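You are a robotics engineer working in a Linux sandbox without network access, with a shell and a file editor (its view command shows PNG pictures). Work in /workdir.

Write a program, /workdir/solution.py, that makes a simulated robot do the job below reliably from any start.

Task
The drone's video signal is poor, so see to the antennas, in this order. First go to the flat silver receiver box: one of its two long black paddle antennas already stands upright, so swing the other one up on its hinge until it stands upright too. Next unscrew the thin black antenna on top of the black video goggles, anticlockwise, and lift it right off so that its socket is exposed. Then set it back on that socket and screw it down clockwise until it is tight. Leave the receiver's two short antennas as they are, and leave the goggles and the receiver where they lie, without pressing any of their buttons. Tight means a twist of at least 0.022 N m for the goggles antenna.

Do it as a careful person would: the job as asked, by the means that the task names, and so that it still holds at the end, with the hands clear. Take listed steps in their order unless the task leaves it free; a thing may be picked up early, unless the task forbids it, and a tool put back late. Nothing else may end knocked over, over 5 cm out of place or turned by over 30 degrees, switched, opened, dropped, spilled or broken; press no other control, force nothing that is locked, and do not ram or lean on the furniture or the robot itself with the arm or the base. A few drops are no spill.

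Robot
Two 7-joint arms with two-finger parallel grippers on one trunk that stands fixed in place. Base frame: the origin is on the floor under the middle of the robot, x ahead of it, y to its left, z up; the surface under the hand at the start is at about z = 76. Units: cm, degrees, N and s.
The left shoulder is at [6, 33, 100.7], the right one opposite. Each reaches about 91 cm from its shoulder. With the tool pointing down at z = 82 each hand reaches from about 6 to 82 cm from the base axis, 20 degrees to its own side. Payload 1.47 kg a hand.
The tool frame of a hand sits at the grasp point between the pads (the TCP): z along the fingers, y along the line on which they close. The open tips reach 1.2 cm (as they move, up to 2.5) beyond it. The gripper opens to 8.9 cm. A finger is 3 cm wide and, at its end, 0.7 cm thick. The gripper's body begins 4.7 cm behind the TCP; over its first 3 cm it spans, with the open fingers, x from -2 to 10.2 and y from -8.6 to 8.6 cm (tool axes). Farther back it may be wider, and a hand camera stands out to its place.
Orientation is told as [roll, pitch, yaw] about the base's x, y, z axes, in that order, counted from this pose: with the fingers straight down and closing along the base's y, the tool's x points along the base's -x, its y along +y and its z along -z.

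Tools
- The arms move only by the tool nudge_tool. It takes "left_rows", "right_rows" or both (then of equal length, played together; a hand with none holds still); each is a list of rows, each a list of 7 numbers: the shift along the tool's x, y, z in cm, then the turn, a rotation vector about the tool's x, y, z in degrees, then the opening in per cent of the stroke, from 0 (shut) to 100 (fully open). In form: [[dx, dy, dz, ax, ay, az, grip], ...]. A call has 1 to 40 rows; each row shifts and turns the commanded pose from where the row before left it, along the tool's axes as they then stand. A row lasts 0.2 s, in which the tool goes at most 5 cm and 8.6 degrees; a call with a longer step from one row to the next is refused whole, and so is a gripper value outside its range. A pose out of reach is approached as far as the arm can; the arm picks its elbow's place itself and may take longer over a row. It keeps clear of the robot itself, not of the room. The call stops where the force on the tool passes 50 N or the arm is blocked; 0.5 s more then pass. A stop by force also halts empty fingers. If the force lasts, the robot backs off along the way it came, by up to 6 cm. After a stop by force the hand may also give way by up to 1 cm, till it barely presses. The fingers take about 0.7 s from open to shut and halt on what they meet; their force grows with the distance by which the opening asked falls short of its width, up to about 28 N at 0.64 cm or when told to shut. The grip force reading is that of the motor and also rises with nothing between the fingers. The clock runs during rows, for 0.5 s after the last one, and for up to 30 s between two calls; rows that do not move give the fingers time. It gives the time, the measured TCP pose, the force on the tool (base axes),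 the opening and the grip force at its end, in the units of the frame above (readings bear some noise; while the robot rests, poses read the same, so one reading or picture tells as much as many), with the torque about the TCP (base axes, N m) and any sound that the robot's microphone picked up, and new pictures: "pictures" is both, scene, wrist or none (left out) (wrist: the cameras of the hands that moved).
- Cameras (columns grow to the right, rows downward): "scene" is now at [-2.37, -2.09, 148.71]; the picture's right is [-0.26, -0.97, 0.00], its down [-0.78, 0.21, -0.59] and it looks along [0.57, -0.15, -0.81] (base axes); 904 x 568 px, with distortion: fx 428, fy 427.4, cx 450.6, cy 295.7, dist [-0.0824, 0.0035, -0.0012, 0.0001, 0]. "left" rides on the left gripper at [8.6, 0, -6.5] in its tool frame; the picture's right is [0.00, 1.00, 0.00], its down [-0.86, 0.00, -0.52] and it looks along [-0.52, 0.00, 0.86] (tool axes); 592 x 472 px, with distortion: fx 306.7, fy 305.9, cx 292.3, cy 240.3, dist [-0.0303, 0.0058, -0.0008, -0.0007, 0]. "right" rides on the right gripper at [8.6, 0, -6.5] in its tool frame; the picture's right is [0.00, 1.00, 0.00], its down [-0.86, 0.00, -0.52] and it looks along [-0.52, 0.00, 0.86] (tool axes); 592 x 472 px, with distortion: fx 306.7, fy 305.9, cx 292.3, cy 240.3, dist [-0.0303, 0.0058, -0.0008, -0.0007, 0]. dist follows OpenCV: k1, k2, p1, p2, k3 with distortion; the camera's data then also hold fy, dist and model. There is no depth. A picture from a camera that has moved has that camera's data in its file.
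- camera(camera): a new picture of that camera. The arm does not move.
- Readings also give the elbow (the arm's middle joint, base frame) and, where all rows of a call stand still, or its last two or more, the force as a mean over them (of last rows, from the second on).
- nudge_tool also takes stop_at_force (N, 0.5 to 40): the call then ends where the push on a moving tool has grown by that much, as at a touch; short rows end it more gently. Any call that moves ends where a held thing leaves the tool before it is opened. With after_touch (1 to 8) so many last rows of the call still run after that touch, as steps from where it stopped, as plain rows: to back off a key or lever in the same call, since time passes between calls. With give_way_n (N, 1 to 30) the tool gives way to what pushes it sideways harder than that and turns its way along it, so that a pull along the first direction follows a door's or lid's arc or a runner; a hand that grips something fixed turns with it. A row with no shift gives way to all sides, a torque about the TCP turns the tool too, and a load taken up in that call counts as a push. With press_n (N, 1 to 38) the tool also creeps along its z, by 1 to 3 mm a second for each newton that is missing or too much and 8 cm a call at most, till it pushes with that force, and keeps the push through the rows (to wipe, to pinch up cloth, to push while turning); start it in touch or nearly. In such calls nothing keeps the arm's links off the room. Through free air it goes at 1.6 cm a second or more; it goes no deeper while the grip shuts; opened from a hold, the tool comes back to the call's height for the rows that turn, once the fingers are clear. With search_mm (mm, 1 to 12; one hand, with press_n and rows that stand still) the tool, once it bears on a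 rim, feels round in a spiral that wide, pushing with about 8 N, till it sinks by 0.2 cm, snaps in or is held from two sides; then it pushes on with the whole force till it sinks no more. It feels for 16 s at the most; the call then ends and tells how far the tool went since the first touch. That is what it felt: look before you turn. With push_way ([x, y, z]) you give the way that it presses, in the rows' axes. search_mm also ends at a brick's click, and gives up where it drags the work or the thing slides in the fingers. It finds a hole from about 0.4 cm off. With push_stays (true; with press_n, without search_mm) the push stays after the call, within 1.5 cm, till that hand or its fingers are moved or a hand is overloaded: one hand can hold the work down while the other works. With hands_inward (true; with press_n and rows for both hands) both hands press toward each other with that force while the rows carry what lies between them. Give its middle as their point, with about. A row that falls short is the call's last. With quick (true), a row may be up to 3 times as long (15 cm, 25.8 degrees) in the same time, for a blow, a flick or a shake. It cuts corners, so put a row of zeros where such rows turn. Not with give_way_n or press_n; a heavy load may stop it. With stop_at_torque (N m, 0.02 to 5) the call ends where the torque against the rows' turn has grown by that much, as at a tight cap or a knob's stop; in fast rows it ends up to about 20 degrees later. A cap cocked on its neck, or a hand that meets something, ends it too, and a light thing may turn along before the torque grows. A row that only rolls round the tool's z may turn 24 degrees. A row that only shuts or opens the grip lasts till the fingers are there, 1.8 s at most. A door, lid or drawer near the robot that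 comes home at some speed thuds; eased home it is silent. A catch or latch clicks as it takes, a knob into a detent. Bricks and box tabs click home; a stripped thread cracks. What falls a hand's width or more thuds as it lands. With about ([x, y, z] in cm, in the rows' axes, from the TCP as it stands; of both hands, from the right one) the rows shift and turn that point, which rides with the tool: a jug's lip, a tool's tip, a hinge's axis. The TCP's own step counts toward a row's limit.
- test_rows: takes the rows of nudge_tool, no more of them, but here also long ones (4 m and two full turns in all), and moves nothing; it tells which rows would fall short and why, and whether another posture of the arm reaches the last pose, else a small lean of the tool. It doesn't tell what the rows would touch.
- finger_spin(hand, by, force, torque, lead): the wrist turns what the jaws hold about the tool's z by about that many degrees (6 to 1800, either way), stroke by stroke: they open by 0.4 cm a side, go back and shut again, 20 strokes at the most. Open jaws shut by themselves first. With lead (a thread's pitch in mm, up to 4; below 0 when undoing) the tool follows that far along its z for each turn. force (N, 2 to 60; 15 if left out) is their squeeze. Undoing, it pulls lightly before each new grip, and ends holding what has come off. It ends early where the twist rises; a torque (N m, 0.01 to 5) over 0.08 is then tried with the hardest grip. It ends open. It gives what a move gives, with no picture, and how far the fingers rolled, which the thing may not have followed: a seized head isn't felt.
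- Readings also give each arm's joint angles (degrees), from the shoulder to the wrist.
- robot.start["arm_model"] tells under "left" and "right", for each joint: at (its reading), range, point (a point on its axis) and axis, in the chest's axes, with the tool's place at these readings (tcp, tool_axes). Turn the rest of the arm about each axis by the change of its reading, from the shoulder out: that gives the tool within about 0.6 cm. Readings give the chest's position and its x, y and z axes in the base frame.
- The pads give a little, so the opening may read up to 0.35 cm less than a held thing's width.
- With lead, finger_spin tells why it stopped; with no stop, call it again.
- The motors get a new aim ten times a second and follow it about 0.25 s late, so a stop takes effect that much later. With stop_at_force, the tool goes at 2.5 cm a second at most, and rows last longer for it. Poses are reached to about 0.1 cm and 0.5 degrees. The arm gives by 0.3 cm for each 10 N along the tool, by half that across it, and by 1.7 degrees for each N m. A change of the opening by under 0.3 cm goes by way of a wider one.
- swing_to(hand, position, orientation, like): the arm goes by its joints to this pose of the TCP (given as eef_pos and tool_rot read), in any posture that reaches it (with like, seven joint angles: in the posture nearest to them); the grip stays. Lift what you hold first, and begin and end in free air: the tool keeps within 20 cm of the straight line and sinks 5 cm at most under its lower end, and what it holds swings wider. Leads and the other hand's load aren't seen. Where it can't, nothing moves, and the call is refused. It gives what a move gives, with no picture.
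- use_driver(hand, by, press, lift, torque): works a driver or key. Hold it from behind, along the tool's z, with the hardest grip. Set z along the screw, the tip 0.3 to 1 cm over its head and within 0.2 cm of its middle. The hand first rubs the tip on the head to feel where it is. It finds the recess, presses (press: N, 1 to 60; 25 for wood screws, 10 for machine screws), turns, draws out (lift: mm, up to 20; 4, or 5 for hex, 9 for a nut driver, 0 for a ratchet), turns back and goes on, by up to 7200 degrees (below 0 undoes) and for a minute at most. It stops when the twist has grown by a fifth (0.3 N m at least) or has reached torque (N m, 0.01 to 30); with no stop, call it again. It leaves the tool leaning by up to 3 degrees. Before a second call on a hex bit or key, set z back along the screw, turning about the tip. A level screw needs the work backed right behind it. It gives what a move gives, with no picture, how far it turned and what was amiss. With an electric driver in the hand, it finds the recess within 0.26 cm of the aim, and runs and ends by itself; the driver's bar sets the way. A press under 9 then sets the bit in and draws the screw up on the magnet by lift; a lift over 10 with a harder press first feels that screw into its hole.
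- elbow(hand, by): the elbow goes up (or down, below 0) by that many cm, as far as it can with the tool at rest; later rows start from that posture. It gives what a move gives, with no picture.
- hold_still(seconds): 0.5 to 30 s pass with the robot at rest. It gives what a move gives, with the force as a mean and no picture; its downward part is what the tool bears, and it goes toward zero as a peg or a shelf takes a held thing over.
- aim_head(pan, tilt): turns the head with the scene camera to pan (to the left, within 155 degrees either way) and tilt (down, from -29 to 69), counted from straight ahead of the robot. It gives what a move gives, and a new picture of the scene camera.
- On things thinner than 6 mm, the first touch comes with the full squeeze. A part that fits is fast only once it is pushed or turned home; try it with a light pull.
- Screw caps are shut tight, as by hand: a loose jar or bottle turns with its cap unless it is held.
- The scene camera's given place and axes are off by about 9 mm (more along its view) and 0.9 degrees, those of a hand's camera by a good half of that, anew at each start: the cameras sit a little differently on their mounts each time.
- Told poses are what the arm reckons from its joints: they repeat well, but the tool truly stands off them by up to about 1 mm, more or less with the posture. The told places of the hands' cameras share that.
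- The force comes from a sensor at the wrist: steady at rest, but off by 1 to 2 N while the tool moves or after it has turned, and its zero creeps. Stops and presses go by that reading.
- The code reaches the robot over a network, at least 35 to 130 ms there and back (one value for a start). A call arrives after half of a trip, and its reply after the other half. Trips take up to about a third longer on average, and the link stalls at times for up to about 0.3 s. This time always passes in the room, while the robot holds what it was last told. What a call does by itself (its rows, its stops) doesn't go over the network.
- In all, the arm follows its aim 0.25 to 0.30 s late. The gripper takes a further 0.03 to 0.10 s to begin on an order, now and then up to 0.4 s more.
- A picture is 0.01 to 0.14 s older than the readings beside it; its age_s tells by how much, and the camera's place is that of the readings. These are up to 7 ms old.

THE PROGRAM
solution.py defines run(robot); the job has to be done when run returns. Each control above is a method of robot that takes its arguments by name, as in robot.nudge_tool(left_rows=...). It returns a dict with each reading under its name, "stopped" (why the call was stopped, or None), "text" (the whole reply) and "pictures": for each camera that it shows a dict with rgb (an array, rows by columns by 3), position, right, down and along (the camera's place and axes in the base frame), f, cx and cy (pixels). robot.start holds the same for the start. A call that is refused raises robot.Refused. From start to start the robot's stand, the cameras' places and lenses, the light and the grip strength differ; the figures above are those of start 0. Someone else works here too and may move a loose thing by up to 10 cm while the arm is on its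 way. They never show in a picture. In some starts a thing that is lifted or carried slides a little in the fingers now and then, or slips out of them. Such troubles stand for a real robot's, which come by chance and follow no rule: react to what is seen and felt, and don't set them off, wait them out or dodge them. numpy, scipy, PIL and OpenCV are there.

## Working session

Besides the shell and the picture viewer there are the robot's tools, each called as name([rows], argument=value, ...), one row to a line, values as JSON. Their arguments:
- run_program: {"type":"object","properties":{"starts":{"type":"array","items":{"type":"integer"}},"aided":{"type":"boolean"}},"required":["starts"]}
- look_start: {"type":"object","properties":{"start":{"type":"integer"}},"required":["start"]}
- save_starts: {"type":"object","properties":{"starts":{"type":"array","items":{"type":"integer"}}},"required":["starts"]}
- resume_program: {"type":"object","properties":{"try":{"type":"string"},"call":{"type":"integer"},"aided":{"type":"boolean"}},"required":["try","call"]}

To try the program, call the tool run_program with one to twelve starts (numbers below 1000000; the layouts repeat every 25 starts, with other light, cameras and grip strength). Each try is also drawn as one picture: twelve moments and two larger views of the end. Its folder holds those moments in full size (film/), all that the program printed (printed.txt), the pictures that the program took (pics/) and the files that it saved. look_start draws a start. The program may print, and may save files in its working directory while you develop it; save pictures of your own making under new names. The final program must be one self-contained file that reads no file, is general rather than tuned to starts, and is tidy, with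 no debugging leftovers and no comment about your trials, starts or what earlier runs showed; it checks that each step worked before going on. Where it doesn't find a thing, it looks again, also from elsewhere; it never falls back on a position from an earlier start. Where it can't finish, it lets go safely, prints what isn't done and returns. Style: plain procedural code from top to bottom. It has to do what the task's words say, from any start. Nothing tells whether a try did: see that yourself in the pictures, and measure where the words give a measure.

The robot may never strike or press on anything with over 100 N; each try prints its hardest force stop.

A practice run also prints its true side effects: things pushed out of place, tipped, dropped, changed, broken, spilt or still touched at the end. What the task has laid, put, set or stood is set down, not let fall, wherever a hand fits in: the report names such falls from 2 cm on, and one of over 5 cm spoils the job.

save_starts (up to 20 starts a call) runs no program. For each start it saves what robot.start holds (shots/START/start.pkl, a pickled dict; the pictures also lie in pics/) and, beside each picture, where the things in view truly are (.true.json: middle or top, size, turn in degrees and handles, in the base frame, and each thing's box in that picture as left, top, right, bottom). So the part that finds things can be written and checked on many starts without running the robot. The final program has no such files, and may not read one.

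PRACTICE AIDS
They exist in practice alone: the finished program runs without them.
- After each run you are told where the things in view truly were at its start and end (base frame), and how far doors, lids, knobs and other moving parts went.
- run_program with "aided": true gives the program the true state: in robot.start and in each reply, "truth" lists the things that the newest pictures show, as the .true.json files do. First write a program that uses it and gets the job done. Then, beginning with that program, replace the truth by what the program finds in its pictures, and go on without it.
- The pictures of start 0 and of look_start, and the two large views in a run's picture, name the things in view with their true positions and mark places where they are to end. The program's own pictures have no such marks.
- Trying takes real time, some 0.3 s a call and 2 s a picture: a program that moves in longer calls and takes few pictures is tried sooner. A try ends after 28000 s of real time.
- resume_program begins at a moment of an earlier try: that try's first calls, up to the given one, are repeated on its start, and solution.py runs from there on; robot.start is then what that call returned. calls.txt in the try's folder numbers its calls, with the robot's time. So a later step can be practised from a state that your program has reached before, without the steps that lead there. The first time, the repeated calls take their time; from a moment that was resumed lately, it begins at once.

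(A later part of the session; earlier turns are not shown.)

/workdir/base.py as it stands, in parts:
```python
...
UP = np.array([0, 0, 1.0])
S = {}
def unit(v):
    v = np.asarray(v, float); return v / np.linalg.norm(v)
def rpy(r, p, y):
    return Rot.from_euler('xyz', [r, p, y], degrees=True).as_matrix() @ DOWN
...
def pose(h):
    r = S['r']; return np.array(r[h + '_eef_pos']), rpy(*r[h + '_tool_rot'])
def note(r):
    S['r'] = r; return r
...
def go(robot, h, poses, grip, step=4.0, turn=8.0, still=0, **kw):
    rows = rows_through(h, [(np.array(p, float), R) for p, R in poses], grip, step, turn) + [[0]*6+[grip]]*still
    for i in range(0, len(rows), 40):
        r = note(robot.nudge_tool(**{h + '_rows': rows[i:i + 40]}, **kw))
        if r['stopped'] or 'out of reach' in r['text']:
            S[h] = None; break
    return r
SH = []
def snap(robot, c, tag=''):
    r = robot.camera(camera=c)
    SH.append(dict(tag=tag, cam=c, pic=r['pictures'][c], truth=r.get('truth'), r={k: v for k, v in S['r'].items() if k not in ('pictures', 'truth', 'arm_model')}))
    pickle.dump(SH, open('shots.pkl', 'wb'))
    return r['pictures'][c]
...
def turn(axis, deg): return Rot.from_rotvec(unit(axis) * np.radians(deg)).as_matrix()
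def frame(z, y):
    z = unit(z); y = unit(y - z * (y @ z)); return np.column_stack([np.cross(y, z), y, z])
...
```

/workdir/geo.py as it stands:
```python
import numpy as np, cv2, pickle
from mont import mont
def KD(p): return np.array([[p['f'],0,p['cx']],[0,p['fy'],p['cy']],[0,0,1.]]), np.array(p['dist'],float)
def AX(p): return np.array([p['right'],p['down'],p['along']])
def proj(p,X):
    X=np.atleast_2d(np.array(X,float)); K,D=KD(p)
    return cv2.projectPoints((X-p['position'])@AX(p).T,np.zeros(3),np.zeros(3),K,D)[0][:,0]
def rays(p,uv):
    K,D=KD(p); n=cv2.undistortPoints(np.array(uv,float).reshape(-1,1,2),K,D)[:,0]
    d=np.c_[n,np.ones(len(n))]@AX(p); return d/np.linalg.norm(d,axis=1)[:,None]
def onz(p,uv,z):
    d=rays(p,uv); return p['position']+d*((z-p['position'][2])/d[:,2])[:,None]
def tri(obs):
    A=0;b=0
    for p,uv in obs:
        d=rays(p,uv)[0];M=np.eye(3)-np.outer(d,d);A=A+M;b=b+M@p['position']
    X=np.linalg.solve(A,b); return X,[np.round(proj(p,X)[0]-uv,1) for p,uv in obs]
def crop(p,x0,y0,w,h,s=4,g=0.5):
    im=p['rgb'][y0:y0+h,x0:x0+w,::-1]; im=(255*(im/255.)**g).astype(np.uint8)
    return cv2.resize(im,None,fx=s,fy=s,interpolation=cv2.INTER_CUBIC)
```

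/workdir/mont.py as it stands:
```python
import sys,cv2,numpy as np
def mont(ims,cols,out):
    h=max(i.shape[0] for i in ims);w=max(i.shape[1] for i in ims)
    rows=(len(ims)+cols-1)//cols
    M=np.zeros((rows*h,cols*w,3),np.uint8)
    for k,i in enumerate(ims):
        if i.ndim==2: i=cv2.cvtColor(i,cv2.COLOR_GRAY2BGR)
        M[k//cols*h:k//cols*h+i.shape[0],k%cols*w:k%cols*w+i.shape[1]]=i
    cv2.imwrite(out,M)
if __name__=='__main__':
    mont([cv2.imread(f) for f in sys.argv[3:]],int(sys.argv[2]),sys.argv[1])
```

resume_program(try="runs/006_start0", call=91, aided=true)

```text
start 0: the program ran to its end; ended at 250 s after 52 calls; force stops 0; side effects: head pad was pushed out of place; goggles was pushed out of place; strap top was pushed out of place; strap left was pushed out of place; picture: runs/007_start0/film.png
truly, at the start (base frame, cm): first receiver paddle antenna middle [68.6, 26.1, 78.7], turned to 13.7 degrees (shut 14.0, open 90.0); video goggles middle [53.1, -32.3, 80.3], turned -79.0 degrees; goggles antenna middle [59.1, -26.6, 88.5], turned -79.0 degrees; front right motor middle [73.7, -27.3, 97.0], turned to -0.0 degrees (shut 0.0, open 360.0); goggles power button middle [59.1, -28.8, 84.2], slid to -0.0 (shut 0.0, open 0.1); goggles search button middle [58.4, -25.5, 84.3], slid to -0.0 (shut 0.0, open 0.1); goggles channel up button middle [59.4, -30.0, 84.2], slid to -0.0 (shut 0.0, open 0.1); goggles band up button middle [59.7, -31.1, 84.2], slid to -0.0 (shut 0.0, open 0.1); goggles menu button middle [59.9, -32.2, 84.2], slid to -0.0 (shut 0.0, open 0.1); goggles band down button middle [60.3, -34.2, 84.2], slid to -0.0 (shut 0.0, open 0.1); goggles channel down button middle [60.6, -35.7, 84.2], slid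 to -0.0 (shut 0.0, open 0.1); transmitter power button middle [73.2, -23.3, 81.7], slid to -0.0 (shut 0.0, open 0.1); transmitter bind button middle [73.6, -22.0, 81.7], slid to -0.0 (shut 0.0, open 0.1); pitch stick middle [76.7, -28.7, 83.0], turned to 0.0 degrees (shut 0.0, open 25.0); transmitter beeper button middle [74.0, -20.7, 81.7], slid to -0.0 (shut 0.0, open 0.1); transmitter calibrate button middle [74.4, -19.3, 81.7], slid to -0.0 (shut 0.0, open 0.1)
truly, at the end (base frame, cm): first receiver paddle antenna middle [68.6, 26.1, 78.7], turned to 13.7 degrees (shut 14.0, open 90.0); video goggles middle [51.1, -25.0, 80.3], turned -137.0 degrees; goggles antenna middle [59.0, -26.4, 88.5], turned -46.0 degrees; goggles power button middle [57.2, -28.3, 84.2], slid to -0.0 (shut 0.0, open 0.1); goggles channel up button middle [56.4, -29.2, 84.2], slid to -0.0 (shut 0.0, open 0.1); goggles band up button middle [55.5, -30.0, 84.2], slid to -0.0 (shut 0.0, open 0.1); front right motor middle [73.7, -27.3, 97.0], turned to -0.0 degrees (shut 0.0, open 360.0); goggles menu button middle [54.7, -30.8, 84.2], slid to -0.0 (shut 0.0, open 0.1); goggles band down button middle [53.2, -32.1, 84.2], slid to -0.0 (shut 0.0, open 0.1); goggles channel down button middle [52.1, -33.2, 84.2], slid to -0.0 (shut 0.0, open 0.1); transmitter power button middle [73.2, -23.3, 81.7], slid to -0.0 (shut 0.0, open 0.1); transmitter bind button middle [73.6, -22.0, 81.7], slid to -0.0 (shut 0.0, open 0.1); goggles top strap middle [45.1, -20.1, 80.3], its own corners [[44.8, -19.2, 84.3], [46.8, -17.8, 84.3], [42.8, -20.2, 76.3], [43.4, -22.6, 76.3]], 43% lying open; pitch stick middle [76.7, -28.7, 83.0], turned to 0.0 degrees (shut 0.0, open 25.0); roll gimbal middle [76.7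, -28.6, 81.1], turned to -0.0 degrees (shut 0.0, open 25.0); camera power button middle [73.1, -7.7, 90.6], slid to -0.0 (shut 0.0, open 0.1)
truly, parts that move: first receiver paddle antenna turns from 14 (shut) to 90 (open) degrees: 13.7 at the start, 13.7 to 13.7 on the way, 13.7 at the end; front right motor turns from 0 (shut) to 360 (open) degrees: -0 at the start, -0 to -0 on the way, -0 at the end; goggles power button slides from 0 (shut) to 1 (open) mm: -0 at the start, -0 to -0 on the way, -0 at the end; goggles search button slides from 0 (shut) to 1 (open) mm: -0 at the start, -0 to -0 on the way, -0 at the end; goggles channel up button slides from 0 (shut) to 1 (open) mm: -0 at the start, -0 to -0 on the way, -0 at the end; goggles band up button slides from 0 (shut) to 1 (open) mm: -0 at the start, -0 to -0 on the way, -0 at the end; goggles menu button slides from 0 (shut) to 1 (open) mm: -0 at the start, -0 to -0 on the way, -0 at the end; goggles band down button slides from 0 (shut) to 1 (open) mm: -0 at the start, -0 to -0 on the way, -0 at the end
 1.0, 0.5] 1.12 []
-276 84.3 0.082 [-1.5, 0.1, 0.6] 1.12 []
     [([51.3, -29.3, 80.3], -106.0, 0, [75.8, 84.8]), ([58.7, -26.2, 88.5], -15.0, 0, [84.5, 92.4])]
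-280 80.2 0.055 [-1.6, -0.1, 0.4] 1.12 []
-284 76.0 0.089 [-1.4, -0.2, 0.3] 1.12 []
     [([51.0, -28.2, 80.3], -114.0, 0, [75.8, 84.8]), ([58.8, -26.2, 88.5], -23.0, 0, [84.5, 92.4])]
-288 72.2 0.092 [-1.8, 0.0, 0.5] 1.12 []
-292 68.2 0.076 [-1.2, -0.6, 0.4] 1.12 []
     [([50.9, -27.2, 80.3], -122.0, 0, [75.8, 84.8]), ([58.9, -26.3, 88.5], -31.0, 0, [84.5, 92.4])]
-296 64.0 0.06 [-1.5, -0.2, 0.4] 1.12 []
-300 60.0 0.064 [-1.2, -0.4, 0.4] 1.12 []
     [([51.0, -26.0, 80.3], -130.0, 0, [75.8, 84.8]), ([59.0, -26.2, 88.5], -39.0, 0, [84.5, 92.4])]
-304 56.3 0.098 [-1.3, 0.1, 0.5] 1.12 []
-308 52.1 0.092 [-1.1, -0.4, 0.3] 1.12 []
     [([51.1, -25.0, 80.3], -137.0, 0, [75.8, 84.8]), ([59.0, -26.3, 88.5], -46.0, 0, [84.5, 92.4])]
     [([51.1, -25.0, 80.3], -137.0, 0, [75.8, 84.8]), ([59.0, -26.4, 88.5], -46.0, 0, [84.5, 92.4])]
............................................................................................................................................................................................................................................................................................................................................................................................................................................................................................................................................................................................................................................................................................................................................................................................................................................................................................................................................................................................................................................................................................................................................................................................................................................................................................................................................................................................................................................................................................................................................................
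```

```bash
cd /workdir; cut -c1-200 runs/007*/printed.txt
```

```text
-100 -100.1 -0.001 [-0.4, 1.4, 0.8] 1.09 []
-110 -109.8 -0.008 [-1.1, 0.9, 0.7] 1.09 []
-120 -119.9 -0.004 [-1.4, 1.1, 0.6] 1.09 []
-130 -130.1 -0.01 [-1.4, 1.9, 0.8] 1.09 []
-140 -140.0 -0.014 [-1.8, 1.2, 0.9] 1.09 []
-150 -150.1 -0.008 [-1.8, 1.2, 0.6] 1.09 []
-160 -159.8 0.0 [-2.2, 1.2, 0.8] 1.09 []
-170 -169.9 -0.011 [-2.3, 0.9, 0.8] 1.09 []
-180 180.0 -0.012 [-2.2, 1.0, 0.8] 1.09 []
-184 176.2 -0.002 [-2.1, 1.1, 0.7] 1.09 []
-188 171.9 -0.012 [-2.1, 1.4, 0.7] 1.09 []
-192 168.0 -0.001 [-2.4, 1.1, 0.9] 1.09 []
-196 164.3 -0.001 [-2.2, 1.3, 0.8] 1.09 []
-200 160.0 0.0 [-2.1, 1.2, 0.7] 1.09 []
-204 155.9 0.001 [-2.2, 1.3, 0.8] 1.09 []
-208 152.2 0.002 [-2.4, 1.3, 1.0] 1.09 []
-212 148.1 -0.007 [-2.5, 1.1, 0.9] 1.09 []
-216 143.9 -0.006 [-2.3, 1.2, 0.7] 1.09 []
-220 140.0 0.006 [-2.4, 1.1, 0.8] 1.09 []
-224 136.2 0.008 [-2.8, -0.1, 0.8] 1.09 []
-228 131.9 0.019 [-2.2, 0.9, 0.8] 1.09 []
-232 127.9 0.011 [-2.3, 1.0, 0.9] 1.09 []
-236 124.2 0.013 [-2.2, 0.9, 0.6] 1.09 []
-240 120.3 0.006 [-2.2, 1.0, 0.5] 1.09 []
-244 116.1 0.118 [-1.9, 0.7, 0.6] 1.09 []
     [([53.2, -32.3, 80.3], -78.0, 0, [75.8, 84.8]), ([58.4, -26.2, 88.5], 13.0, 0, [84.5, 92.4])]
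-248 112.1 0.111 [-1.2, -0.5, 0.7] 1.09 []
-252 108.3 0.103 [-1.2, 0.7, 0.7] 1.12 []
     [([52.8, -32.0, 80.3], -82.0, 0, [75.8, 84.8]), ([58.4, -26.2, 88.5], 9.0, 0, [84.5, 92.4])]
-256 104.0 0.056 [-2.0, -0.2, 0.6] 1.12 []
-260 100.0 0.039 [-1.0, 1.2, 0.6] 1.12 []
     [([52.2, -31.1, 80.3], -90.0, 0, [75.8, 84.8]), ([58.5, -26.2, 88.5], 1.0, 0, [84.5, 92.4])]
-264 96.2 0.052 [-2.1, -0.2, 0.5] 1.12 []
-268 92.2 0.075 [-1.5, 0.3, 0.4] 1.12 []
     [([51.7, -30.2, 80.3], -98.0, 0, [75.8, 84.8]), ([58.6, -26.2, 88.5], -7.0, 0, [84.5, 92.4])]
-272 88.0 0.038 [-2.3, 1.0, 0.5] 1.12 []
-276 84.3 0.082 [-1.5, 0.1, 0.6] 1.12 []
     [([51.3, -29.3, 80.3], -106.0, 0, [75.8, 84.8]), ([58.7, -26.2, 88.5], -15.0, 0, [84.5, 92.4])]
-280 80.2 0.055 [-1.6, -0.1, 0.4] 1.12 []
-284 76.0 0.089 [-1.4, -0.2, 0.3] 1.12 []
     [([51.0, -28.2, 80.3], -114.0, 0, [75.8, 84.8]), ([58.8, -26.2, 88.5], -23.0, 0, [84.5, 92.4])]
-288 72.2 0.092 [-1.8, 0.0, 0.5] 1.12 []
-292 68.2 0.076 [-1.2, -0.6, 0.4] 1.12 []
     [([50.9, -27.2, 80.3], -122.0, 0, [75.8, 84.8]), ([58.9, -26.3, 88.5], -31.0, 0, [84.5, 92.4])]
-296 64.0 0.06 [-1.5, -0.2, 0.4] 1.12 []
-300 60.0 0.064 [-1.2, -0.4, 0.4] 1.12 []
     [([51.0, -26.0, 80.3], -130.0, 0, [75.8, 84.8]), ([59.0, -26.2, 88.5], -39.0, 0, [84.5, 92.4])]
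-304 56.3 0.098 [-1.3, 0.1, 0.5] 1.12 []
-308 52.1 0.092 [-1.1, -0.4, 0.3] 1.12 []
     [([51.1, -25.0, 80.3], -137.0, 0, [75.8, 84.8]), ([59.0, -26.3, 88.5], -46.0, 0, [84.5, 92.4])]
     [([51.1, -25.0, 80.3], -137.0, 0, [75.8, 84.8]), ([59.0, -26.4, 88.5], -46.0, 0, [84.5, 92.4])]
........................................................................................................................................................................................................
```

```bash
cd /workdir; cat > e7.py <<'E'
T = {}
def sn(robot, h, tag):
    snap(robot, h, tag)
    for t in SH[-1]['truth']:
        if t['name'] in T and np.linalg.norm(np.subtract(t['centre'], T[t['name']]['centre'])) > .5: print('MOVED', tag, t['name'], T[t['name']]['centre'], t['centre'], t.get('yaw'))
        T[t['name']] = t
def run(robot):
    note(robot.start)
    for t in robot.start['truth']: T[t['name']] = t
    for h, s in (('right', -1), ('left', 1)):
        p, R = pose(h)
        go(robot, h, [([p[0] - 3, p[1], 108], R), ([38, s * 30, 108], rpy(0, 0, -40))], 100)
        note(robot.swing_to(hand=h, position=[38, s * 30, 108], orientation=[0, 0, -40], like=[5, -25, 0, 125, 0, 80, s * 140])); S[h] = np.array([38., s * 30, 108]), rpy(0, 0, -40)
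        sn(robot, h, 'survey')
    h = 'left'
    def paddle():
        t = T['first receiver paddle antenna']; a = unit(t['axis'])
        return np.array(t['pivot']), a, np.cross(UP, a)
    def hook(ang, gap=0):
        pv, a, dh = paddle()
        face = np.interp(ang, [14, 90], [50, 90]); lean = 30
        R = turn(a, face - 90) @ frame(-UP + a * np.tan(np.radians(lean)), dh)
        tip = pv + turn(a, ang) @ dh * 13.15
        return tip + R[:, 1] * (1.2 + gap) - R[:, 2] * 1.0, R
    pv, a, dh = paddle()
    go(robot, h, [(pv - a * 9 + UP * 18, rpy(0, 0, -30))], 100, still=2); sn(robot, h, 'near')
    pv, a, dh = paddle()
    go(robot, h, [(pv - a * 7 - dh * 1 + UP * 18, rpy(0, 0, -100))], 100, still=2); sn(robot, h, 'near2')
    go(robot, h, [(pv - a * 12 + dh * 6 + UP * 14, rpy(0, -25, -40))], 100, still=2); sn(robot, h, 'near3')
    p, R = hook(13.7)
    go(robot, h, [(p + dh * 3 + UP * 6, R)], 0, still=2); sn(robot, h, 'pre')
    go(robot, h, [(p + dh * 3 + UP * 16 - a * 10, R), ([38, 35, 108], rpy(0, 0, -40))], 100)
    h = 'right'
    def at(z, yaw, tilt=0):
        A = np.array(T['goggles antenna']['centre']) + [-0.5, -0.2, 0]
        return np.array([A[0], A[1], z]), rpy(0, tilt, yaw)
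    go(robot, h, [at(98, -40)], 100, still=2); sn(robot, h, 'near')
    go(robot, h, [at(96, -60, -25)], 100, still=2); sn(robot, h, 'tilt')
    go(robot, h, [at(95, -110)], 100, still=2); sn(robot, h, 'near2')
    go(robot, h, [at(88.3, -110), at(88.3, -90)], 100, still=2); sn(robot, h, 'in90')
    go(robot, h, [at(88.3, -180)], 100, still=2); sn(robot, h, 'in180')
    go(robot, h, [at(88.3, -270)], 100, still=2); sn(robot, h, 'in270')
    go(robot, h, [at(88.3, -330)], 100, still=2); sn(robot, h, 'in330')
    go(robot, h, [at(100, -330), ([30, -50, 110], rpy(0, 0, -270))], 100)
E
cat base.py e7.py > solution.py
```

```text
(no output)
```

run_program(starts=[1,2,3,4,5,6], aided=true)

```text
start 1: the program ran to its end; ended at 48 s after 30 calls; force stops 0; side effects: none; picture: runs/008_start1/film.png
truly, at the start (base frame, cm): first receiver paddle antenna middle [63.6, 31.1, 78.7], turned to 13.7 degrees (shut 14.0, open 90.0); video goggles middle [48.1, -27.3, 80.3], turned -79.0 degrees; goggles antenna middle [54.1, -21.6, 88.5], turned -79.0 degrees; goggles search button middle [53.4, -20.5, 84.3], slid to -0.0 (shut 0.0, open 0.1); goggles power button middle [54.1, -23.8, 84.2], slid to -0.0 (shut 0.0, open 0.1); goggles channel up button middle [54.4, -25.0, 84.2], slid to -0.0 (shut 0.0, open 0.1); goggles band up button middle [54.7, -26.1, 84.2], slid to -0.0 (shut 0.0, open 0.1); goggles menu button middle [54.9, -27.2, 84.2], slid to -0.0 (shut 0.0, open 0.1); camera power button middle [68.1, -2.7, 90.6], slid to -0.0 (shut 0.0, open 0.1); camera record button middle [65.9, 2.7, 90.6], slid to -0.0 (shut 0.0, open 0.1); goggles band down button middle [55.3, -29.2, 84.2], slid to -0.0 (shut 0.0, open 0.1); front right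 motor middle [68.7, -22.3, 97.0], turned to -0.0 degrees (shut 0.0, open 360.0); first goggles side strap middle [34.6, -21.2, 77.7], its own corners [[40.1, -20.1, 79.5], [38.8, -20.2, 81.6], [30.7, -26.9, 76.3], [33.1, -26.9, 76.3]], 59% lying open; action camera middle [68.1, 0.7, 90.1], turned -90.0 degrees; goggles channel down button middle [55.6, -30.7, 84.2], slid to -0.0 (shut 0.0, open 0.1); goggles top strap middle [37.6, -29.0, 80.2], its own corners [[39.8, -29.6, 84.3], [39.7, -27.2, 84.3], [34.7, -28.6, 76.3], [35.2, -30.9, 76.3]], 61% lying open
truly, at the end (base frame, cm): first receiver paddle antenna middle [63.6, 31.1, 78.7], turned to 13.7 degrees (shut 14.0, open 90.0); video goggles middle [48.1, -27.3, 80.3], turned -79.0 degrees; front left motor middle [68.7, 23.7, 97.0], turned to -0.0 degrees (shut 0.0, open 360.0); second goggles side strap middle [37.4, -37.1, 77.4], its own corners [[42.1, -37.7, 81.5], [43.5, -36.7, 79.8], [33.5, -32.7, 76.3], [31.2, -33.2, 76.3]], 76% lying open; second receiver paddle antenna middle [62.7, 22.0, 83.9], turned to 90.0 degrees (shut 13.0, open 90.0); first receiver stub antenna middle [56.7, 26.8, 77.2], turned to -0.0 degrees (shut 0.0, open 90.0); goggles top strap middle [37.6, -29.0, 80.2], its own corners [[39.8, -29.6, 84.3], [39.7, -27.2, 84.3], [34.7, -28.6, 76.3], [35.2, -30.9, 76.3]], 61% lying open; video receiver middle [56.0, 20.6, 77.0], turned -66.0 degrees; goggles head pad middle [32.7, -29.9, 76.3], turned -87.0 degrees; goggles channel down button middle [55.6, -30.7, 84.2], slid to -0.0 (shut 0.0, open 0.1); goggles band down button middle [55.3, -29.2, 84.2], slid to -0.0 (shut 0.0, open 0.1); second receiver stub antenna middle [61.2, 17.1, 77.2], turned to -0.0 degrees (shut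 0.0, open 90.0); goggles antenna middle [54.1, -21.6, 88.5], turned -79.0 degrees; first goggles side strap middle [34.6, -21.2, 77.7], its own corners [[40.1, -20.1, 79.5], [38.8, -20.2, 81.6], [30.7, -26.9, 76.3], [33.1, -26.9, 76.3]], 59% lying open
truly, parts that move: first receiver paddle antenna turns from 14 (shut) to 90 (open) degrees: 13.7 at the start, 13.7 to 13.7 on the way, 13.7 at the end; goggles search button slides from 0 (shut) to 1 (open) mm: -0 at the start, -0 to -0 on the way, -0 at the end; goggles power button slides from 0 (shut) to 1 (open) mm: -0 at the start, -0 to -0 on the way, -0 at the end; goggles channel up button slides from 0 (shut) to 1 (open) mm: -0 at the start, -0 to -0 on the way, -0 at the end; goggles band up button slides from 0 (shut) to 1 (open) mm: -0 at the start, -0 to -0 on the way, -0 at the end; goggles menu button slides from 0 (shut) to 1 (open) mm: -0 at the start, -0 to -0 on the way, -0 at the end; camera power button slides from 0 (shut) to 1 (open) mm: -0 at the start, -0 to -0 on the way, -0 at the end; camera record button slides from 0 (shut) to 1 (open) mm: -0 at the start, -0 to -0 on the way, -0 at the end

start 2: the program ran to its end; ended at 43 s after 30 calls; force stops 0; side effects: none; picture: runs/008_start2/film.png
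truly, at the start (base frame, cm): first receiver paddle antenna middle [63.6, 26.1, 78.7], turned to 13.7 degrees (shut 14.0, open 90.0); video goggles middle [48.1, -32.3, 80.3], turned -79.0 degrees; goggles antenna middle [54.1, -26.6, 88.5], turned -79.0 degrees; goggles search button middle [53.4, -25.5, 84.3], slid to -0.0 (shut 0.0, open 0.1); goggles power button middle [54.1, -28.8, 84.2], slid to -0.0 (shut 0.0, open 0.1); goggles channel up button middle [54.4, -30.0, 84.2], slid to -0.0 (shut 0.0, open 0.1); goggles band up button middle [54.7, -31.1, 84.2], slid to -0.0 (shut 0.0, open 0.1); goggles menu button middle [54.9, -32.2, 84.2], slid to -0.0 (shut 0.0, open 0.1); goggles top strap middle [37.6, -34.0, 80.2], its own corners [[39.8, -34.6, 84.3], [39.7, -32.2, 84.3], [34.7, -33.6, 76.3], [35.2, -35.9, 76.3]], 61% lying open; goggles band down button middle [55.3, -34.2, 84.2], slid to -0.0 (shut 0.0, open 0.1); first goggles side strap middle [34.6, -26.2, 77.7], its own corners [[40.1, -25.1, 79.5], [38.8, -25.2, 81.6], [30.7, -31.9, 76.3], [33.1, -31.9, 76.3]], 59% lying open; goggles channel down button middle [55.6, -35.7, 84.2], slid to -0.0 (shut 0.0, open 0.1); front right motor middle [68.7, -27.3, 97.0], turned to -0.0 degrees (shut 0.0, open 360.0); camera power button middle [68.1, -7.7, 90.6], slid to -0.0 (shut 0.0, open 0.1); goggles head pad middle [32.7, -34.9, 76.3], turned -87.0 degrees; camera record button middle [65.9, -2.3, 90.6], slid to -0.0 (shut 0.0, open 0.1)
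truly, at the end (base frame, cm): first receiver paddle antenna middle [63.6, 26.1, 78.7], turned to 13.7 degrees (shut 14.0, open 90.0); video goggles middle [48.1, -32.3, 80.3], turned -79.0 degrees; second goggles side strap middle [37.4, -42.1, 77.4], its own corners [[42.1, -42.7, 81.5], [43.5, -41.7, 79.8], [33.5, -37.7, 76.3], [31.2, -38.2, 76.3]], 76% lying open; goggles top strap middle [37.6, -34.0, 80.2], its own corners [[39.8, -34.6, 84.3], [39.7, -32.2, 84.3], [34.7, -33.6, 76.3], [35.2, -35.9, 76.3]], 61% lying open; front left motor middle [68.7, 18.7, 97.0], turned to -0.0 degrees (shut 0.0, open 360.0); goggles head pad middle [32.7, -34.9, 76.3], turned -87.0 degrees; first receiver stub antenna middle [56.7, 21.8, 77.2], turned to -0.0 degrees (shut 0.0, open 90.0); goggles channel down button middle [55.6, -35.7, 84.2], slid to -0.0 (shut 0.0, open 0.1); second receiver paddle antenna middle [62.7, 17.0, 83.9], turned to 90.0 degrees (shut 13.0, open 90.0); goggles band down button middle [55.3, -34.2, 84.2], slid to -0.0 (shut 0.0, open 0.1); goggles antenna middle [54.1, -26.6, 88.5], turned -79.0 degrees; first goggles side strap middle [34.6, -26.2, 77.7], its own corners [[40.1, -25.1, 79.5], [38.8, -25.2, 81.6], [30.7, -31.9, 76.3], [33.1, -31.9, 76.3]], 59% lying open; video receiver middle [56.0, 15.6, 77.0], turned -66.0 degrees; second receiver stub antenna middle [61.2, 12.1, 77.2], turned to -0.0 degrees (shut 0.0, open 90.0)
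truly, parts that move: first receiver paddle antenna turns from 14 (shut) to 90 (open) degrees: 13.7 at the start, 13.7 to 13.7 on the way, 13.7 at the end; goggles search button slides from 0 (shut) to 1 (open) mm: -0 at the start, -0 to -0 on the way, -0 at the end; goggles power button slides from 0 (shut) to 1 (open) mm: -0 at the start, -0 to -0 on the way, -0 at the end; goggles channel up button slides from 0 (shut) to 1 (open) mm: -0 at the start, -0 to -0 on the way, -0 at the end; goggles band up button slides from 0 (shut) to 1 (open) mm: -0 at the start, -0 to -0 on the way, -0 at the end; goggles menu button slides from 0 (shut) to 1 (open) mm: -0 at the start, -0 to -0 on the way, -0 at the end; goggles band down button slides from 0 (shut) to 1 (open) mm: -0 at the start, -0 to -0 on the way, -0 at the end; goggles channel down button slides from 0 (shut) to 1 (open) mm: -0 at the start, -0 to -0 on the way, -0 at the end

start 3: the program ran to its end; ended at 43 s after 30 calls; force stops 0; side effects: none; picture: runs/008_start3/film.png
truly, at the start (base frame, cm): first receiver paddle antenna middle [68.6, 26.1, 78.7], turned to 13.7 degrees (shut 14.0, open 90.0); video goggles middle [53.1, -32.3, 80.3], turned -79.0 degrees; goggles antenna middle [59.1, -26.6, 88.5], turned -79.0 degrees; goggles search button middle [58.4, -25.5, 84.3], slid to -0.0 (shut 0.0, open 0.1); first goggles side strap middle [39.6, -26.2, 77.7], its own corners [[45.1, -25.1, 79.5], [43.8, -25.2, 81.6], [35.7, -31.9, 76.3], [38.1, -31.9, 76.3]], 59% lying open; goggles top strap middle [42.6, -34.0, 80.2], its own corners [[44.8, -34.6, 84.3], [44.7, -32.2, 84.3], [39.7, -33.6, 76.3], [40.2, -35.9, 76.3]], 61% lying open; goggles band down button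 middle [60.3, -34.2, 84.2], slid to -0.0 (shut 0.0, open 0.1); goggles head pad middle [37.7, -34.9, 76.3], turned -87.0 degrees; front right motor middle [73.7, -27.3, 97.0], turned to -0.0 degrees (shut 0.0, open 360.0); second goggles side strap middle [42.4, -42.1, 77.4], its own corners [[47.1, -42.7, 81.5], [48.5, -41.7, 79.8], [38.5, -37.7, 76.3], [36.2, -38.2, 76.3]], 76% lying open; camera power button middle [73.1, -7.7, 90.6], slid to -0.0 (shut 0.0, open 0.1); camera record button middle [70.9, -2.3, 90.6], slid to -0.0 (shut 0.0, open 0.1); action camera middle [73.1, -4.3, 90.1], turned -90.0 degrees; transmitter power button middle [73.2, -23.3, 81.7], slid to -0.0 (shut 0.0, open 0.1); transmitter bind button middle [73.6, -22.0, 81.7], slid to -0.0 (shut 0.0, open 0.1); transmitter beeper button middle [74.0, -20.7, 81.7], slid to -0.0 (shut 0.0, open 0.1)
truly, at the end (base frame, cm): first receiver paddle antenna middle [68.6, 26.1, 78.7], turned to 13.7 degrees (shut 14.0, open 90.0); video goggles middle [53.1, -32.3, 80.3], turned -79.0 degrees; second goggles side strap middle [42.4, -42.1, 77.4], its own corners [[47.1, -42.7, 81.5], [48.5, -41.7, 79.8], [38.5, -37.7, 76.3], [36.2, -38.2, 76.3]], 76% lying open; goggles top strap middle [42.6, -34.0, 80.2], its own corners [[44.8, -34.6, 84.3], [44.7, -32.2, 84.3], [39.7, -33.6, 76.3], [40.2, -35.9, 76.3]], 61% lying open; goggles head pad middle [37.7, -34.9, 76.3], turned -87.0 degrees; front left motor middle [73.7, 18.7, 97.0], turned to -0.0 degrees (shut 0.0, open 360.0); first receiver stub antenna middle [61.7, 21.8, 77.2], turned to -0.0 degrees (shut 0.0, open 90.0); first goggles side strap middle [39.6, -26.2, 77.7], its own corners [[45.1, -25.1, 79.5], [43.8, -25.2, 81.6], [35.7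, -31.9, 76.3], [38.1, -31.9, 76.3]], 59% lying open; goggles channel down button middle [60.6, -35.7, 84.2], slid to -0.0 (shut 0.0, open 0.1); second receiver paddle antenna middle [67.7, 17.0, 83.9], turned to 90.0 degrees (shut 13.0, open 90.0); goggles band down button middle [60.3, -34.2, 84.2], slid to -0.0 (shut 0.0, open 0.1); video receiver middle [61.0, 15.6, 77.0], turned -66.0 degrees; goggles antenna middle [59.1, -26.6, 88.5], turned -79.0 degrees
truly, parts that move: first receiver paddle antenna turns from 14 (shut) to 90 (open) degrees: 13.7 at the start, 13.7 to 13.7 on the way, 13.7 at the end; goggles search button slides from 0 (shut) to 1 (open) mm: -0 at the start, -0 to -0 on the way, -0 at the end; goggles band down button slides from 0 (shut) to 1 (open) mm: -0 at the start, -0 to -0 on the way, -0 at the end; front right motor turns from 0 (shut) to 360 (open) degrees: -0 at the start, -0 to -0 on the way, -0 at the end; camera power button slides from 0 (shut) to 1 (open) mm: -0 at the start, -0 to -0 on the way, -0 at the end; camera record button slides from 0 (shut) to 1 (open) mm: -0 at the start, -0 to -0 on the way, -0 at the end; transmitter power button slides from 0 (shut) to 1 (open) mm: -0 at the start, -0 to -0 on the way, -0 at the end; transmitter bind button slides from 0 (shut) to 1 (open) mm: -0 at the start, -0 to -0 on the way, -0 at the end

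start 4: the program ran to its end; ended at 49 s after 30 calls; force stops 0; side effects: none; picture: runs/008_start4/film.png
truly, at the start (base frame, cm): first receiver paddle antenna middle [63.6, 31.1, 78.7], turned to 13.7 degrees (shut 14.0, open 90.0); video goggles middle [48.1, -27.3, 80.3], turned -79.0 degrees; goggles antenna middle [54.1, -21.6, 88.5], turned -79.0 degrees; goggles search button middle [53.4, -20.5, 84.3], slid to -0.0 (shut 0.0, open 0.1); goggles power button middle [54.1, -23.8, 84.2], slid to -0.0 (shut 0.0, open 0.1); goggles channel up button middle [54.4, -25.0, 84.2], slid to -0.0 (shut 0.0, open 0.1); goggles band up button middle [54.7, -26.1, 84.2], slid to -0.0 (shut 0.0, open 0.1); goggles menu button middle [54.9, -27.2, 84.2], slid to -0.0 (shut 0.0, open 0.1); goggles band down button middle [55.3, -29.2, 84.2], slid to -0.0 (shut 0.0, open 0.1); goggles channel down button middle [55.6, -30.7, 84.2], slid to -0.0 (shut 0.0, open 0.1); front right motor middle [68.7, -22.3, 97.0], turned to -0.0 degrees (shut 0.0, open 360.0); first goggles side strap middle [34.6, -21.2, 77.7], its own corners [[40.1, -20.1, 79.5], [38.8, -20.2, 81.6], [30.7, -26.9, 76.3], [33.1, -26.9, 76.3]], 59% lying open; goggles top strap middle [37.6, -29.0, 80.2], its own corners [[39.8, -29.6, 84.3], [39.7, -27.2, 84.3], [34.7, -28.6, 76.3], [35.2, -30.9, 76.3]], 61% lying open; front left motor middle [68.7, 23.7, 97.0], turned to -0.0 degrees (shut 0.0, open 360.0); camera power button middle [68.1, -2.7, 90.6], slid to -0.0 (shut 0.0, open 0.1); camera record button middle [65.9, 2.7, 90.6], slid to -0.0 (shut 0.0, open 0.1)
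truly, at the end (base frame, cm): first receiver paddle antenna middle [63.6, 31.1, 78.7], turned to 13.7 degrees (shut 14.0, open 90.0); video goggles middle [48.1, -27.3, 80.3], turned -79.0 degrees; front left motor middle [68.7, 23.7, 97.0], turned to -0.0 degrees (shut 0.0, open 360.0); second goggles side strap middle [37.4, -37.1, 77.4], its own corners [[42.1, -37.7, 81.5], [43.5, -36.7, 79.8], [33.5, -32.7, 76.3], [31.2, -33.2, 76.3]], 76% lying open; second receiver paddle antenna middle [62.7, 22.0, 83.9], turned to 90.0 degrees (shut 13.0, open 90.0); first receiver stub antenna middle [56.7, 26.8, 77.2], turned to -0.0 degrees (shut 0.0, open 90.0); goggles top strap middle [37.6, -29.0, 80.2], its own corners [[39.8, -29.6, 84.3], [39.7, -27.2, 84.3], [34.7, -28.6, 76.3], [35.2, -30.9, 76.3]], 61% lying open; video receiver middle [56.0, 20.6, 77.0], turned -66.0 degrees; goggles head pad middle [32.7, -29.9, 76.3], turned -87.0 degrees; goggles channel down button middle [55.6, -30.7, 84.2], slid to -0.0 (shut 0.0, open 0.1); goggles band down button middle [55.3, -29.2, 84.2], slid to -0.0 (shut 0.0, open 0.1); second receiver stub antenna middle [61.2, 17.1, 77.2], turned to -0.0 degrees (shut 0.0, open 90.0); goggles antenna middle [54.1, -21.6, 88.5], turned -79.0 degrees; first goggles side strap middle [34.6, -21.2, 77.7], its own corners [[40.1, -20.1, 79.5], [38.8, -20.2, 81.6], [30.7, -26.9, 76.3], [33.1, -26.9, 76.3]], 59% lying open
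truly, parts that move: first receiver paddle antenna turns from 14 (shut) to 90 (open) degrees: 13.7 at the start, 13.7 to 13.7 on the way, 13.7 at the end; goggles search button slides from 0 (shut) to 1 (open) mm: -0 at the start, -0 to -0 on the way, -0 at the end; goggles power button slides from 0 (shut) to 1 (open) mm: -0 at the start, -0 to -0 on the way, -0 at the end; goggles channel up button slides from 0 (shut) to 1 (open) mm: -0 at the start, -0 to -0 on the way, -0 at the end; goggles band up button slides from 0 (shut) to 1 (open) mm: -0 at the start, -0 to -0 on the way, -0 at the end; goggles menu button slides from 0 (shut) to 1 (open) mm: -0 at the start, -0 to -0 on the way, -0 at the end; goggles band down button slides from 0 (shut) to 1 (open) mm: -0 at the start, -0 to -0 on the way, -0 at the end; goggles channel down button slides from 0 (shut) to 1 (open) mm: -0 at the start, -0 to -0 on the way, -0 at the end

start 5: the program ran to its end; ended at 50 s after 30 calls; force stops 0; side effects: none; picture: runs/008_start5/film.png
truly, at the start (base frame, cm): first receiver paddle antenna middle [63.6, 26.1, 78.7], turned to 13.7 degrees (shut 14.0, open 90.0); video goggles middle [48.1, -32.3, 80.3], turned -79.0 degrees; goggles antenna middle [54.1, -26.6, 88.5], turned -79.0 degrees; goggles search button middle [53.4, -25.5, 84.3], slid to -0.0 (shut 0.0, open 0.1); goggles power button middle [54.1, -28.8, 84.2], slid to -0.0 (shut 0.0, open 0.1); goggles channel up button middle [54.4, -30.0, 84.2], slid to -0.0 (shut 0.0, open 0.1); goggles band up button middle [54.7, -31.1, 84.2], slid to -0.0 (shut 0.0, open 0.1); goggles menu button middle [54.9, -32.2, 84.2], slid to -0.0 (shut 0.0, open 0.1); front right motor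 middle [68.7, -27.3, 97.0], turned to -0.0 degrees (shut 0.0, open 360.0); goggles band down button middle [55.3, -34.2, 84.2], slid to -0.0 (shut 0.0, open 0.1); goggles channel down button middle [55.6, -35.7, 84.2], slid to -0.0 (shut 0.0, open 0.1); camera power button middle [68.1, -7.7, 90.6], slid to -0.0 (shut 0.0, open 0.1); goggles top strap middle [37.6, -34.0, 80.2], its own corners [[39.8, -34.6, 84.3], [39.7, -32.2, 84.3], [34.7, -33.6, 76.3], [35.2, -35.9, 76.3]], 61% lying open; first goggles side strap middle [34.6, -26.2, 77.7], its own corners [[40.1, -25.1, 79.5], [38.8, -25.2, 81.6], [30.7, -31.9, 76.3], [33.1, -31.9, 76.3]], 59% lying open; front left motor middle [68.7, 18.7, 97.0], turned to -0.0 degrees (shut 0.0, open 360.0); camera record button middle [65.9, -2.3, 90.6], slid to -0.0 (shut 0.0, open 0.1)
truly, at the end (base frame, cm): first receiver paddle antenna middle [63.6, 26.1, 78.7], turned to 13.7 degrees (shut 14.0, open 90.0); video goggles middle [48.1, -32.3, 80.3], turned -79.0 degrees; second goggles side strap middle [37.4, -42.1, 77.4], its own corners [[42.1, -42.7, 81.5], [43.5, -41.7, 79.8], [33.5, -37.7, 76.3], [31.2, -38.2, 76.3]], 76% lying open; goggles top strap middle [37.6, -34.0, 80.2], its own corners [[39.8, -34.6, 84.3], [39.7, -32.2, 84.3], [34.7, -33.6, 76.3], [35.2, -35.9, 76.3]], 61% lying open; front left motor middle [68.7, 18.7, 97.0], turned to -0.0 degrees (shut 0.0, open 360.0); goggles head pad middle [32.7, -34.9, 76.3], turned -87.0 degrees; first receiver stub antenna middle [56.7, 21.8, 77.2], turned to -0.0 degrees (shut 0.0, open 90.0); goggles channel down button middle [55.6, -35.7, 84.2], slid to -0.0 (shut 0.0, open 0.1); second receiver paddle antenna middle [62.7, 17.0, 83.9], turned to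 90.0 degrees (shut 13.0, open 90.0); goggles band down button middle [55.3, -34.2, 84.2], slid to -0.0 (shut 0.0, open 0.1); goggles antenna middle [54.1, -26.6, 88.5], turned -79.0 degrees; first goggles side strap middle [34.6, -26.2, 77.7], its own corners [[40.1, -25.1, 79.5], [38.8, -25.2, 81.6], [30.7, -31.9, 76.3], [33.1, -31.9, 76.3]], 59% lying open; video receiver middle [56.0, 15.6, 77.0], turned -66.0 degrees; second receiver stub antenna middle [61.2, 12.1, 77.2], turned to -0.0 degrees (shut 0.0, open 90.0)
truly, parts that move: first receiver paddle antenna turns from 14 (shut) to 90 (open) degrees: 13.7 at the start, 13.7 to 13.7 on the way, 13.7 at the end; goggles search button slides from 0 (shut) to 1 (open) mm: -0 at the start, -0 to -0 on the way, -0 at the end; goggles power button slides from 0 (shut) to 1 (open) mm: -0 at the start, -0 to -0 on the way, -0 at the end; goggles channel up button slides from 0 (shut) to 1 (open) mm: -0 at the start, -0 to -0 on the way, -0 at the end; goggles band up button slides from 0 (shut) to 1 (open) mm: -0 at the start, -0 to -0 on the way, -0 at the end; goggles menu button slides from 0 (shut) to 1 (open) mm: -0 at the start, -0 to -0 on the way, -0 at the end; front right motor turns from 0 (shut) to 360 (open) degrees: -0 at the start, -0 to -0 on the way, -0 at the end; goggles band down button slides from 0 (shut) to 1 (open) mm: -0 at the start, -0 to -0 on the way, -0 at the end

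start 6: the program ran to its end; ended at 45 s after 30 calls; force stops 0; side effects: none; picture: runs/008_start6/film.png
truly, at the start (base frame, cm): first receiver paddle antenna middle [68.6, 26.1, 78.7], turned to 13.7 degrees (shut 14.0, open 90.0); video goggles middle [53.1, -32.3, 80.3], turned -79.0 degrees; goggles antenna middle [59.1, -26.6, 88.5], turned -79.0 degrees; goggles search button middle [58.4, -25.5, 84.3], slid to -0.0 (shut 0.0, open 0.1); first goggles side strap middle [39.6, -26.2, 77.7], its own corners [[45.1, -25.1, 79.5], [43.8, -25.2, 81.6], [35.7, -31.9, 76.3], [38.1, -31.9, 76.3]], 59% lying open; goggles power button middle [59.1, -28.8, 84.2], slid to -0.0 (shut 0.0, open 0.1); goggles top strap middle [42.6, -34.0, 80.2], its own corners [[44.8, -34.6, 84.3], [44.7, -32.2, 84.3], [39.7, -33.6, 76.3], [40.2, -35.9, 76.3]], 61% lying open; goggles band up button middle [59.7, -31.1, 84.2], slid to -0.0 (shut 0.0, open 0.1); goggles menu button middle [59.9, -32.2, 84.2], slid to -0.0 (shut 0.0, open 0.1); goggles band down button middle [60.3, -34.2, 84.2], slid to -0.0 (shut 0.0, open 0.1); goggles head pad middle [37.7, -34.9, 76.3], turned -87.0 degrees; camera power button middle [73.1, -7.7, 90.6], slid to -0.0 (shut 0.0, open 0.1); camera record button middle [70.9, -2.3, 90.6], slid to -0.0 (shut 0.0, open 0.1); action camera middle [73.1, -4.3, 90.1], turned -90.0 degrees; second goggles side strap middle [42.4, -42.1, 77.4], its own corners [[47.1, -42.7, 81.5], [48.5, -41.7, 79.8], [38.5, -37.7, 76.3], [36.2, -38.2, 76.3]], 76% lying open; transmitter power button middle [73.2, -23.3, 81.7], slid to -0.0 (shut 0.0, open 0.1)
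truly, at the end (base frame, cm): first receiver paddle antenna middle [68.6, 26.1, 78.7], turned to 13.7 degrees (shut 14.0, open 90.0); video goggles middle [53.1, -32.3, 80.3], turned -79.0 degrees; second goggles side strap middle [42.4, -42.1, 77.4], its own corners [[47.1, -42.7, 81.5], [48.5, -41.7, 79.8], [38.5, -37.7, 76.3], [36.2, -38.2, 76.3]], 76% lying open; goggles top strap middle [42.6, -34.0, 80.2], its own corners [[44.8, -34.6, 84.3], [44.7, -32.2, 84.3], [39.7, -33.6, 76.3], [40.2, -35.9, 76.3]], 61% lying open; goggles head pad middle [37.7, -34.9, 76.3], turned -87.0 degrees; front left motor middle [73.7, 18.7, 97.0], turned to -0.0 degrees (shut 0.0, open 360.0); first receiver stub antenna middle [61.7, 21.8, 77.2], turned to -0.0 degrees (shut 0.0, open 90.0); first goggles side strap middle [39.6, -26.2, 77.7], its own corners [[45.1, -25.1, 79.5], [43.8, -25.2, 81.6], [35.7, -31.9, 76.3], [38.1, -31.9, 76.3]], 59% lying open; second receiver paddle antenna middle [67.7, 17.0, 83.9], turned to 90.0 degrees (shut 13.0, open 90.0); goggles channel down button middle [60.6, -35.7, 84.2], slid to -0.0 (shut 0.0, open 0.1); goggles band down button middle [60.3, -34.2, 84.2], slid to -0.0 (shut 0.0, open 0.1); video receiver middle [61.0, 15.6, 77.0], turned -66.0 degrees; goggles antenna middle [59.1, -26.6, 88.5], turned -79.0 degrees
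truly, parts that move: first receiver paddle antenna turns from 14 (shut) to 90 (open) degrees: 13.7 at the start, 13.7 to 13.7 on the way, 13.7 at the end; goggles search button slides from 0 (shut) to 1 (open) mm: -0 at the start, -0 to -0 on the way, -0 at the end; goggles power button slides from 0 (shut) to 1 (open) mm: -0 at the start, -0 to -0 on the way, -0 at the end; goggles band up button slides from 0 (shut) to 1 (open) mm: -0 at the start, -0 to -0 on the way, -0 at the end; goggles menu button slides from 0 (shut) to 1 (open) mm: -0 at the start, -0 to -0 on the way, -0 at the end; goggles band down button slides from 0 (shut) to 1 (open) mm: -0 at the start, -0 to -0 on the way, -0 at the end; camera power button slides from 0 (shut) to 1 (open) mm: -0 at the start, -0 to -0 on the way, -0 at the end; camera record button slides from 0 (shut) to 1 (open) mm: -0 at the start, -0 to -0 on the way, -0 at the end
```

```bash
cd /workdir; cat runs/008*/printed.txt; python3 -c "
from geo import *
ims=[]
for s in (1,2,3,4,5,6):
    S=pickle.load(open(f'runs/008_start{s}/shots.pkl','rb'))
    for c in ('left','right'):
        m=np.max([x['pic']['rgb'] for x in S if x['cam']==c and x['tag']!='pre'][:3],0)
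        ims.append(cv2.resize(m[280:400,80:510,::-1],None,fx=1,fy=1))
mont(ims,3,'v/a.png')
"
```

```text
(no output)
```

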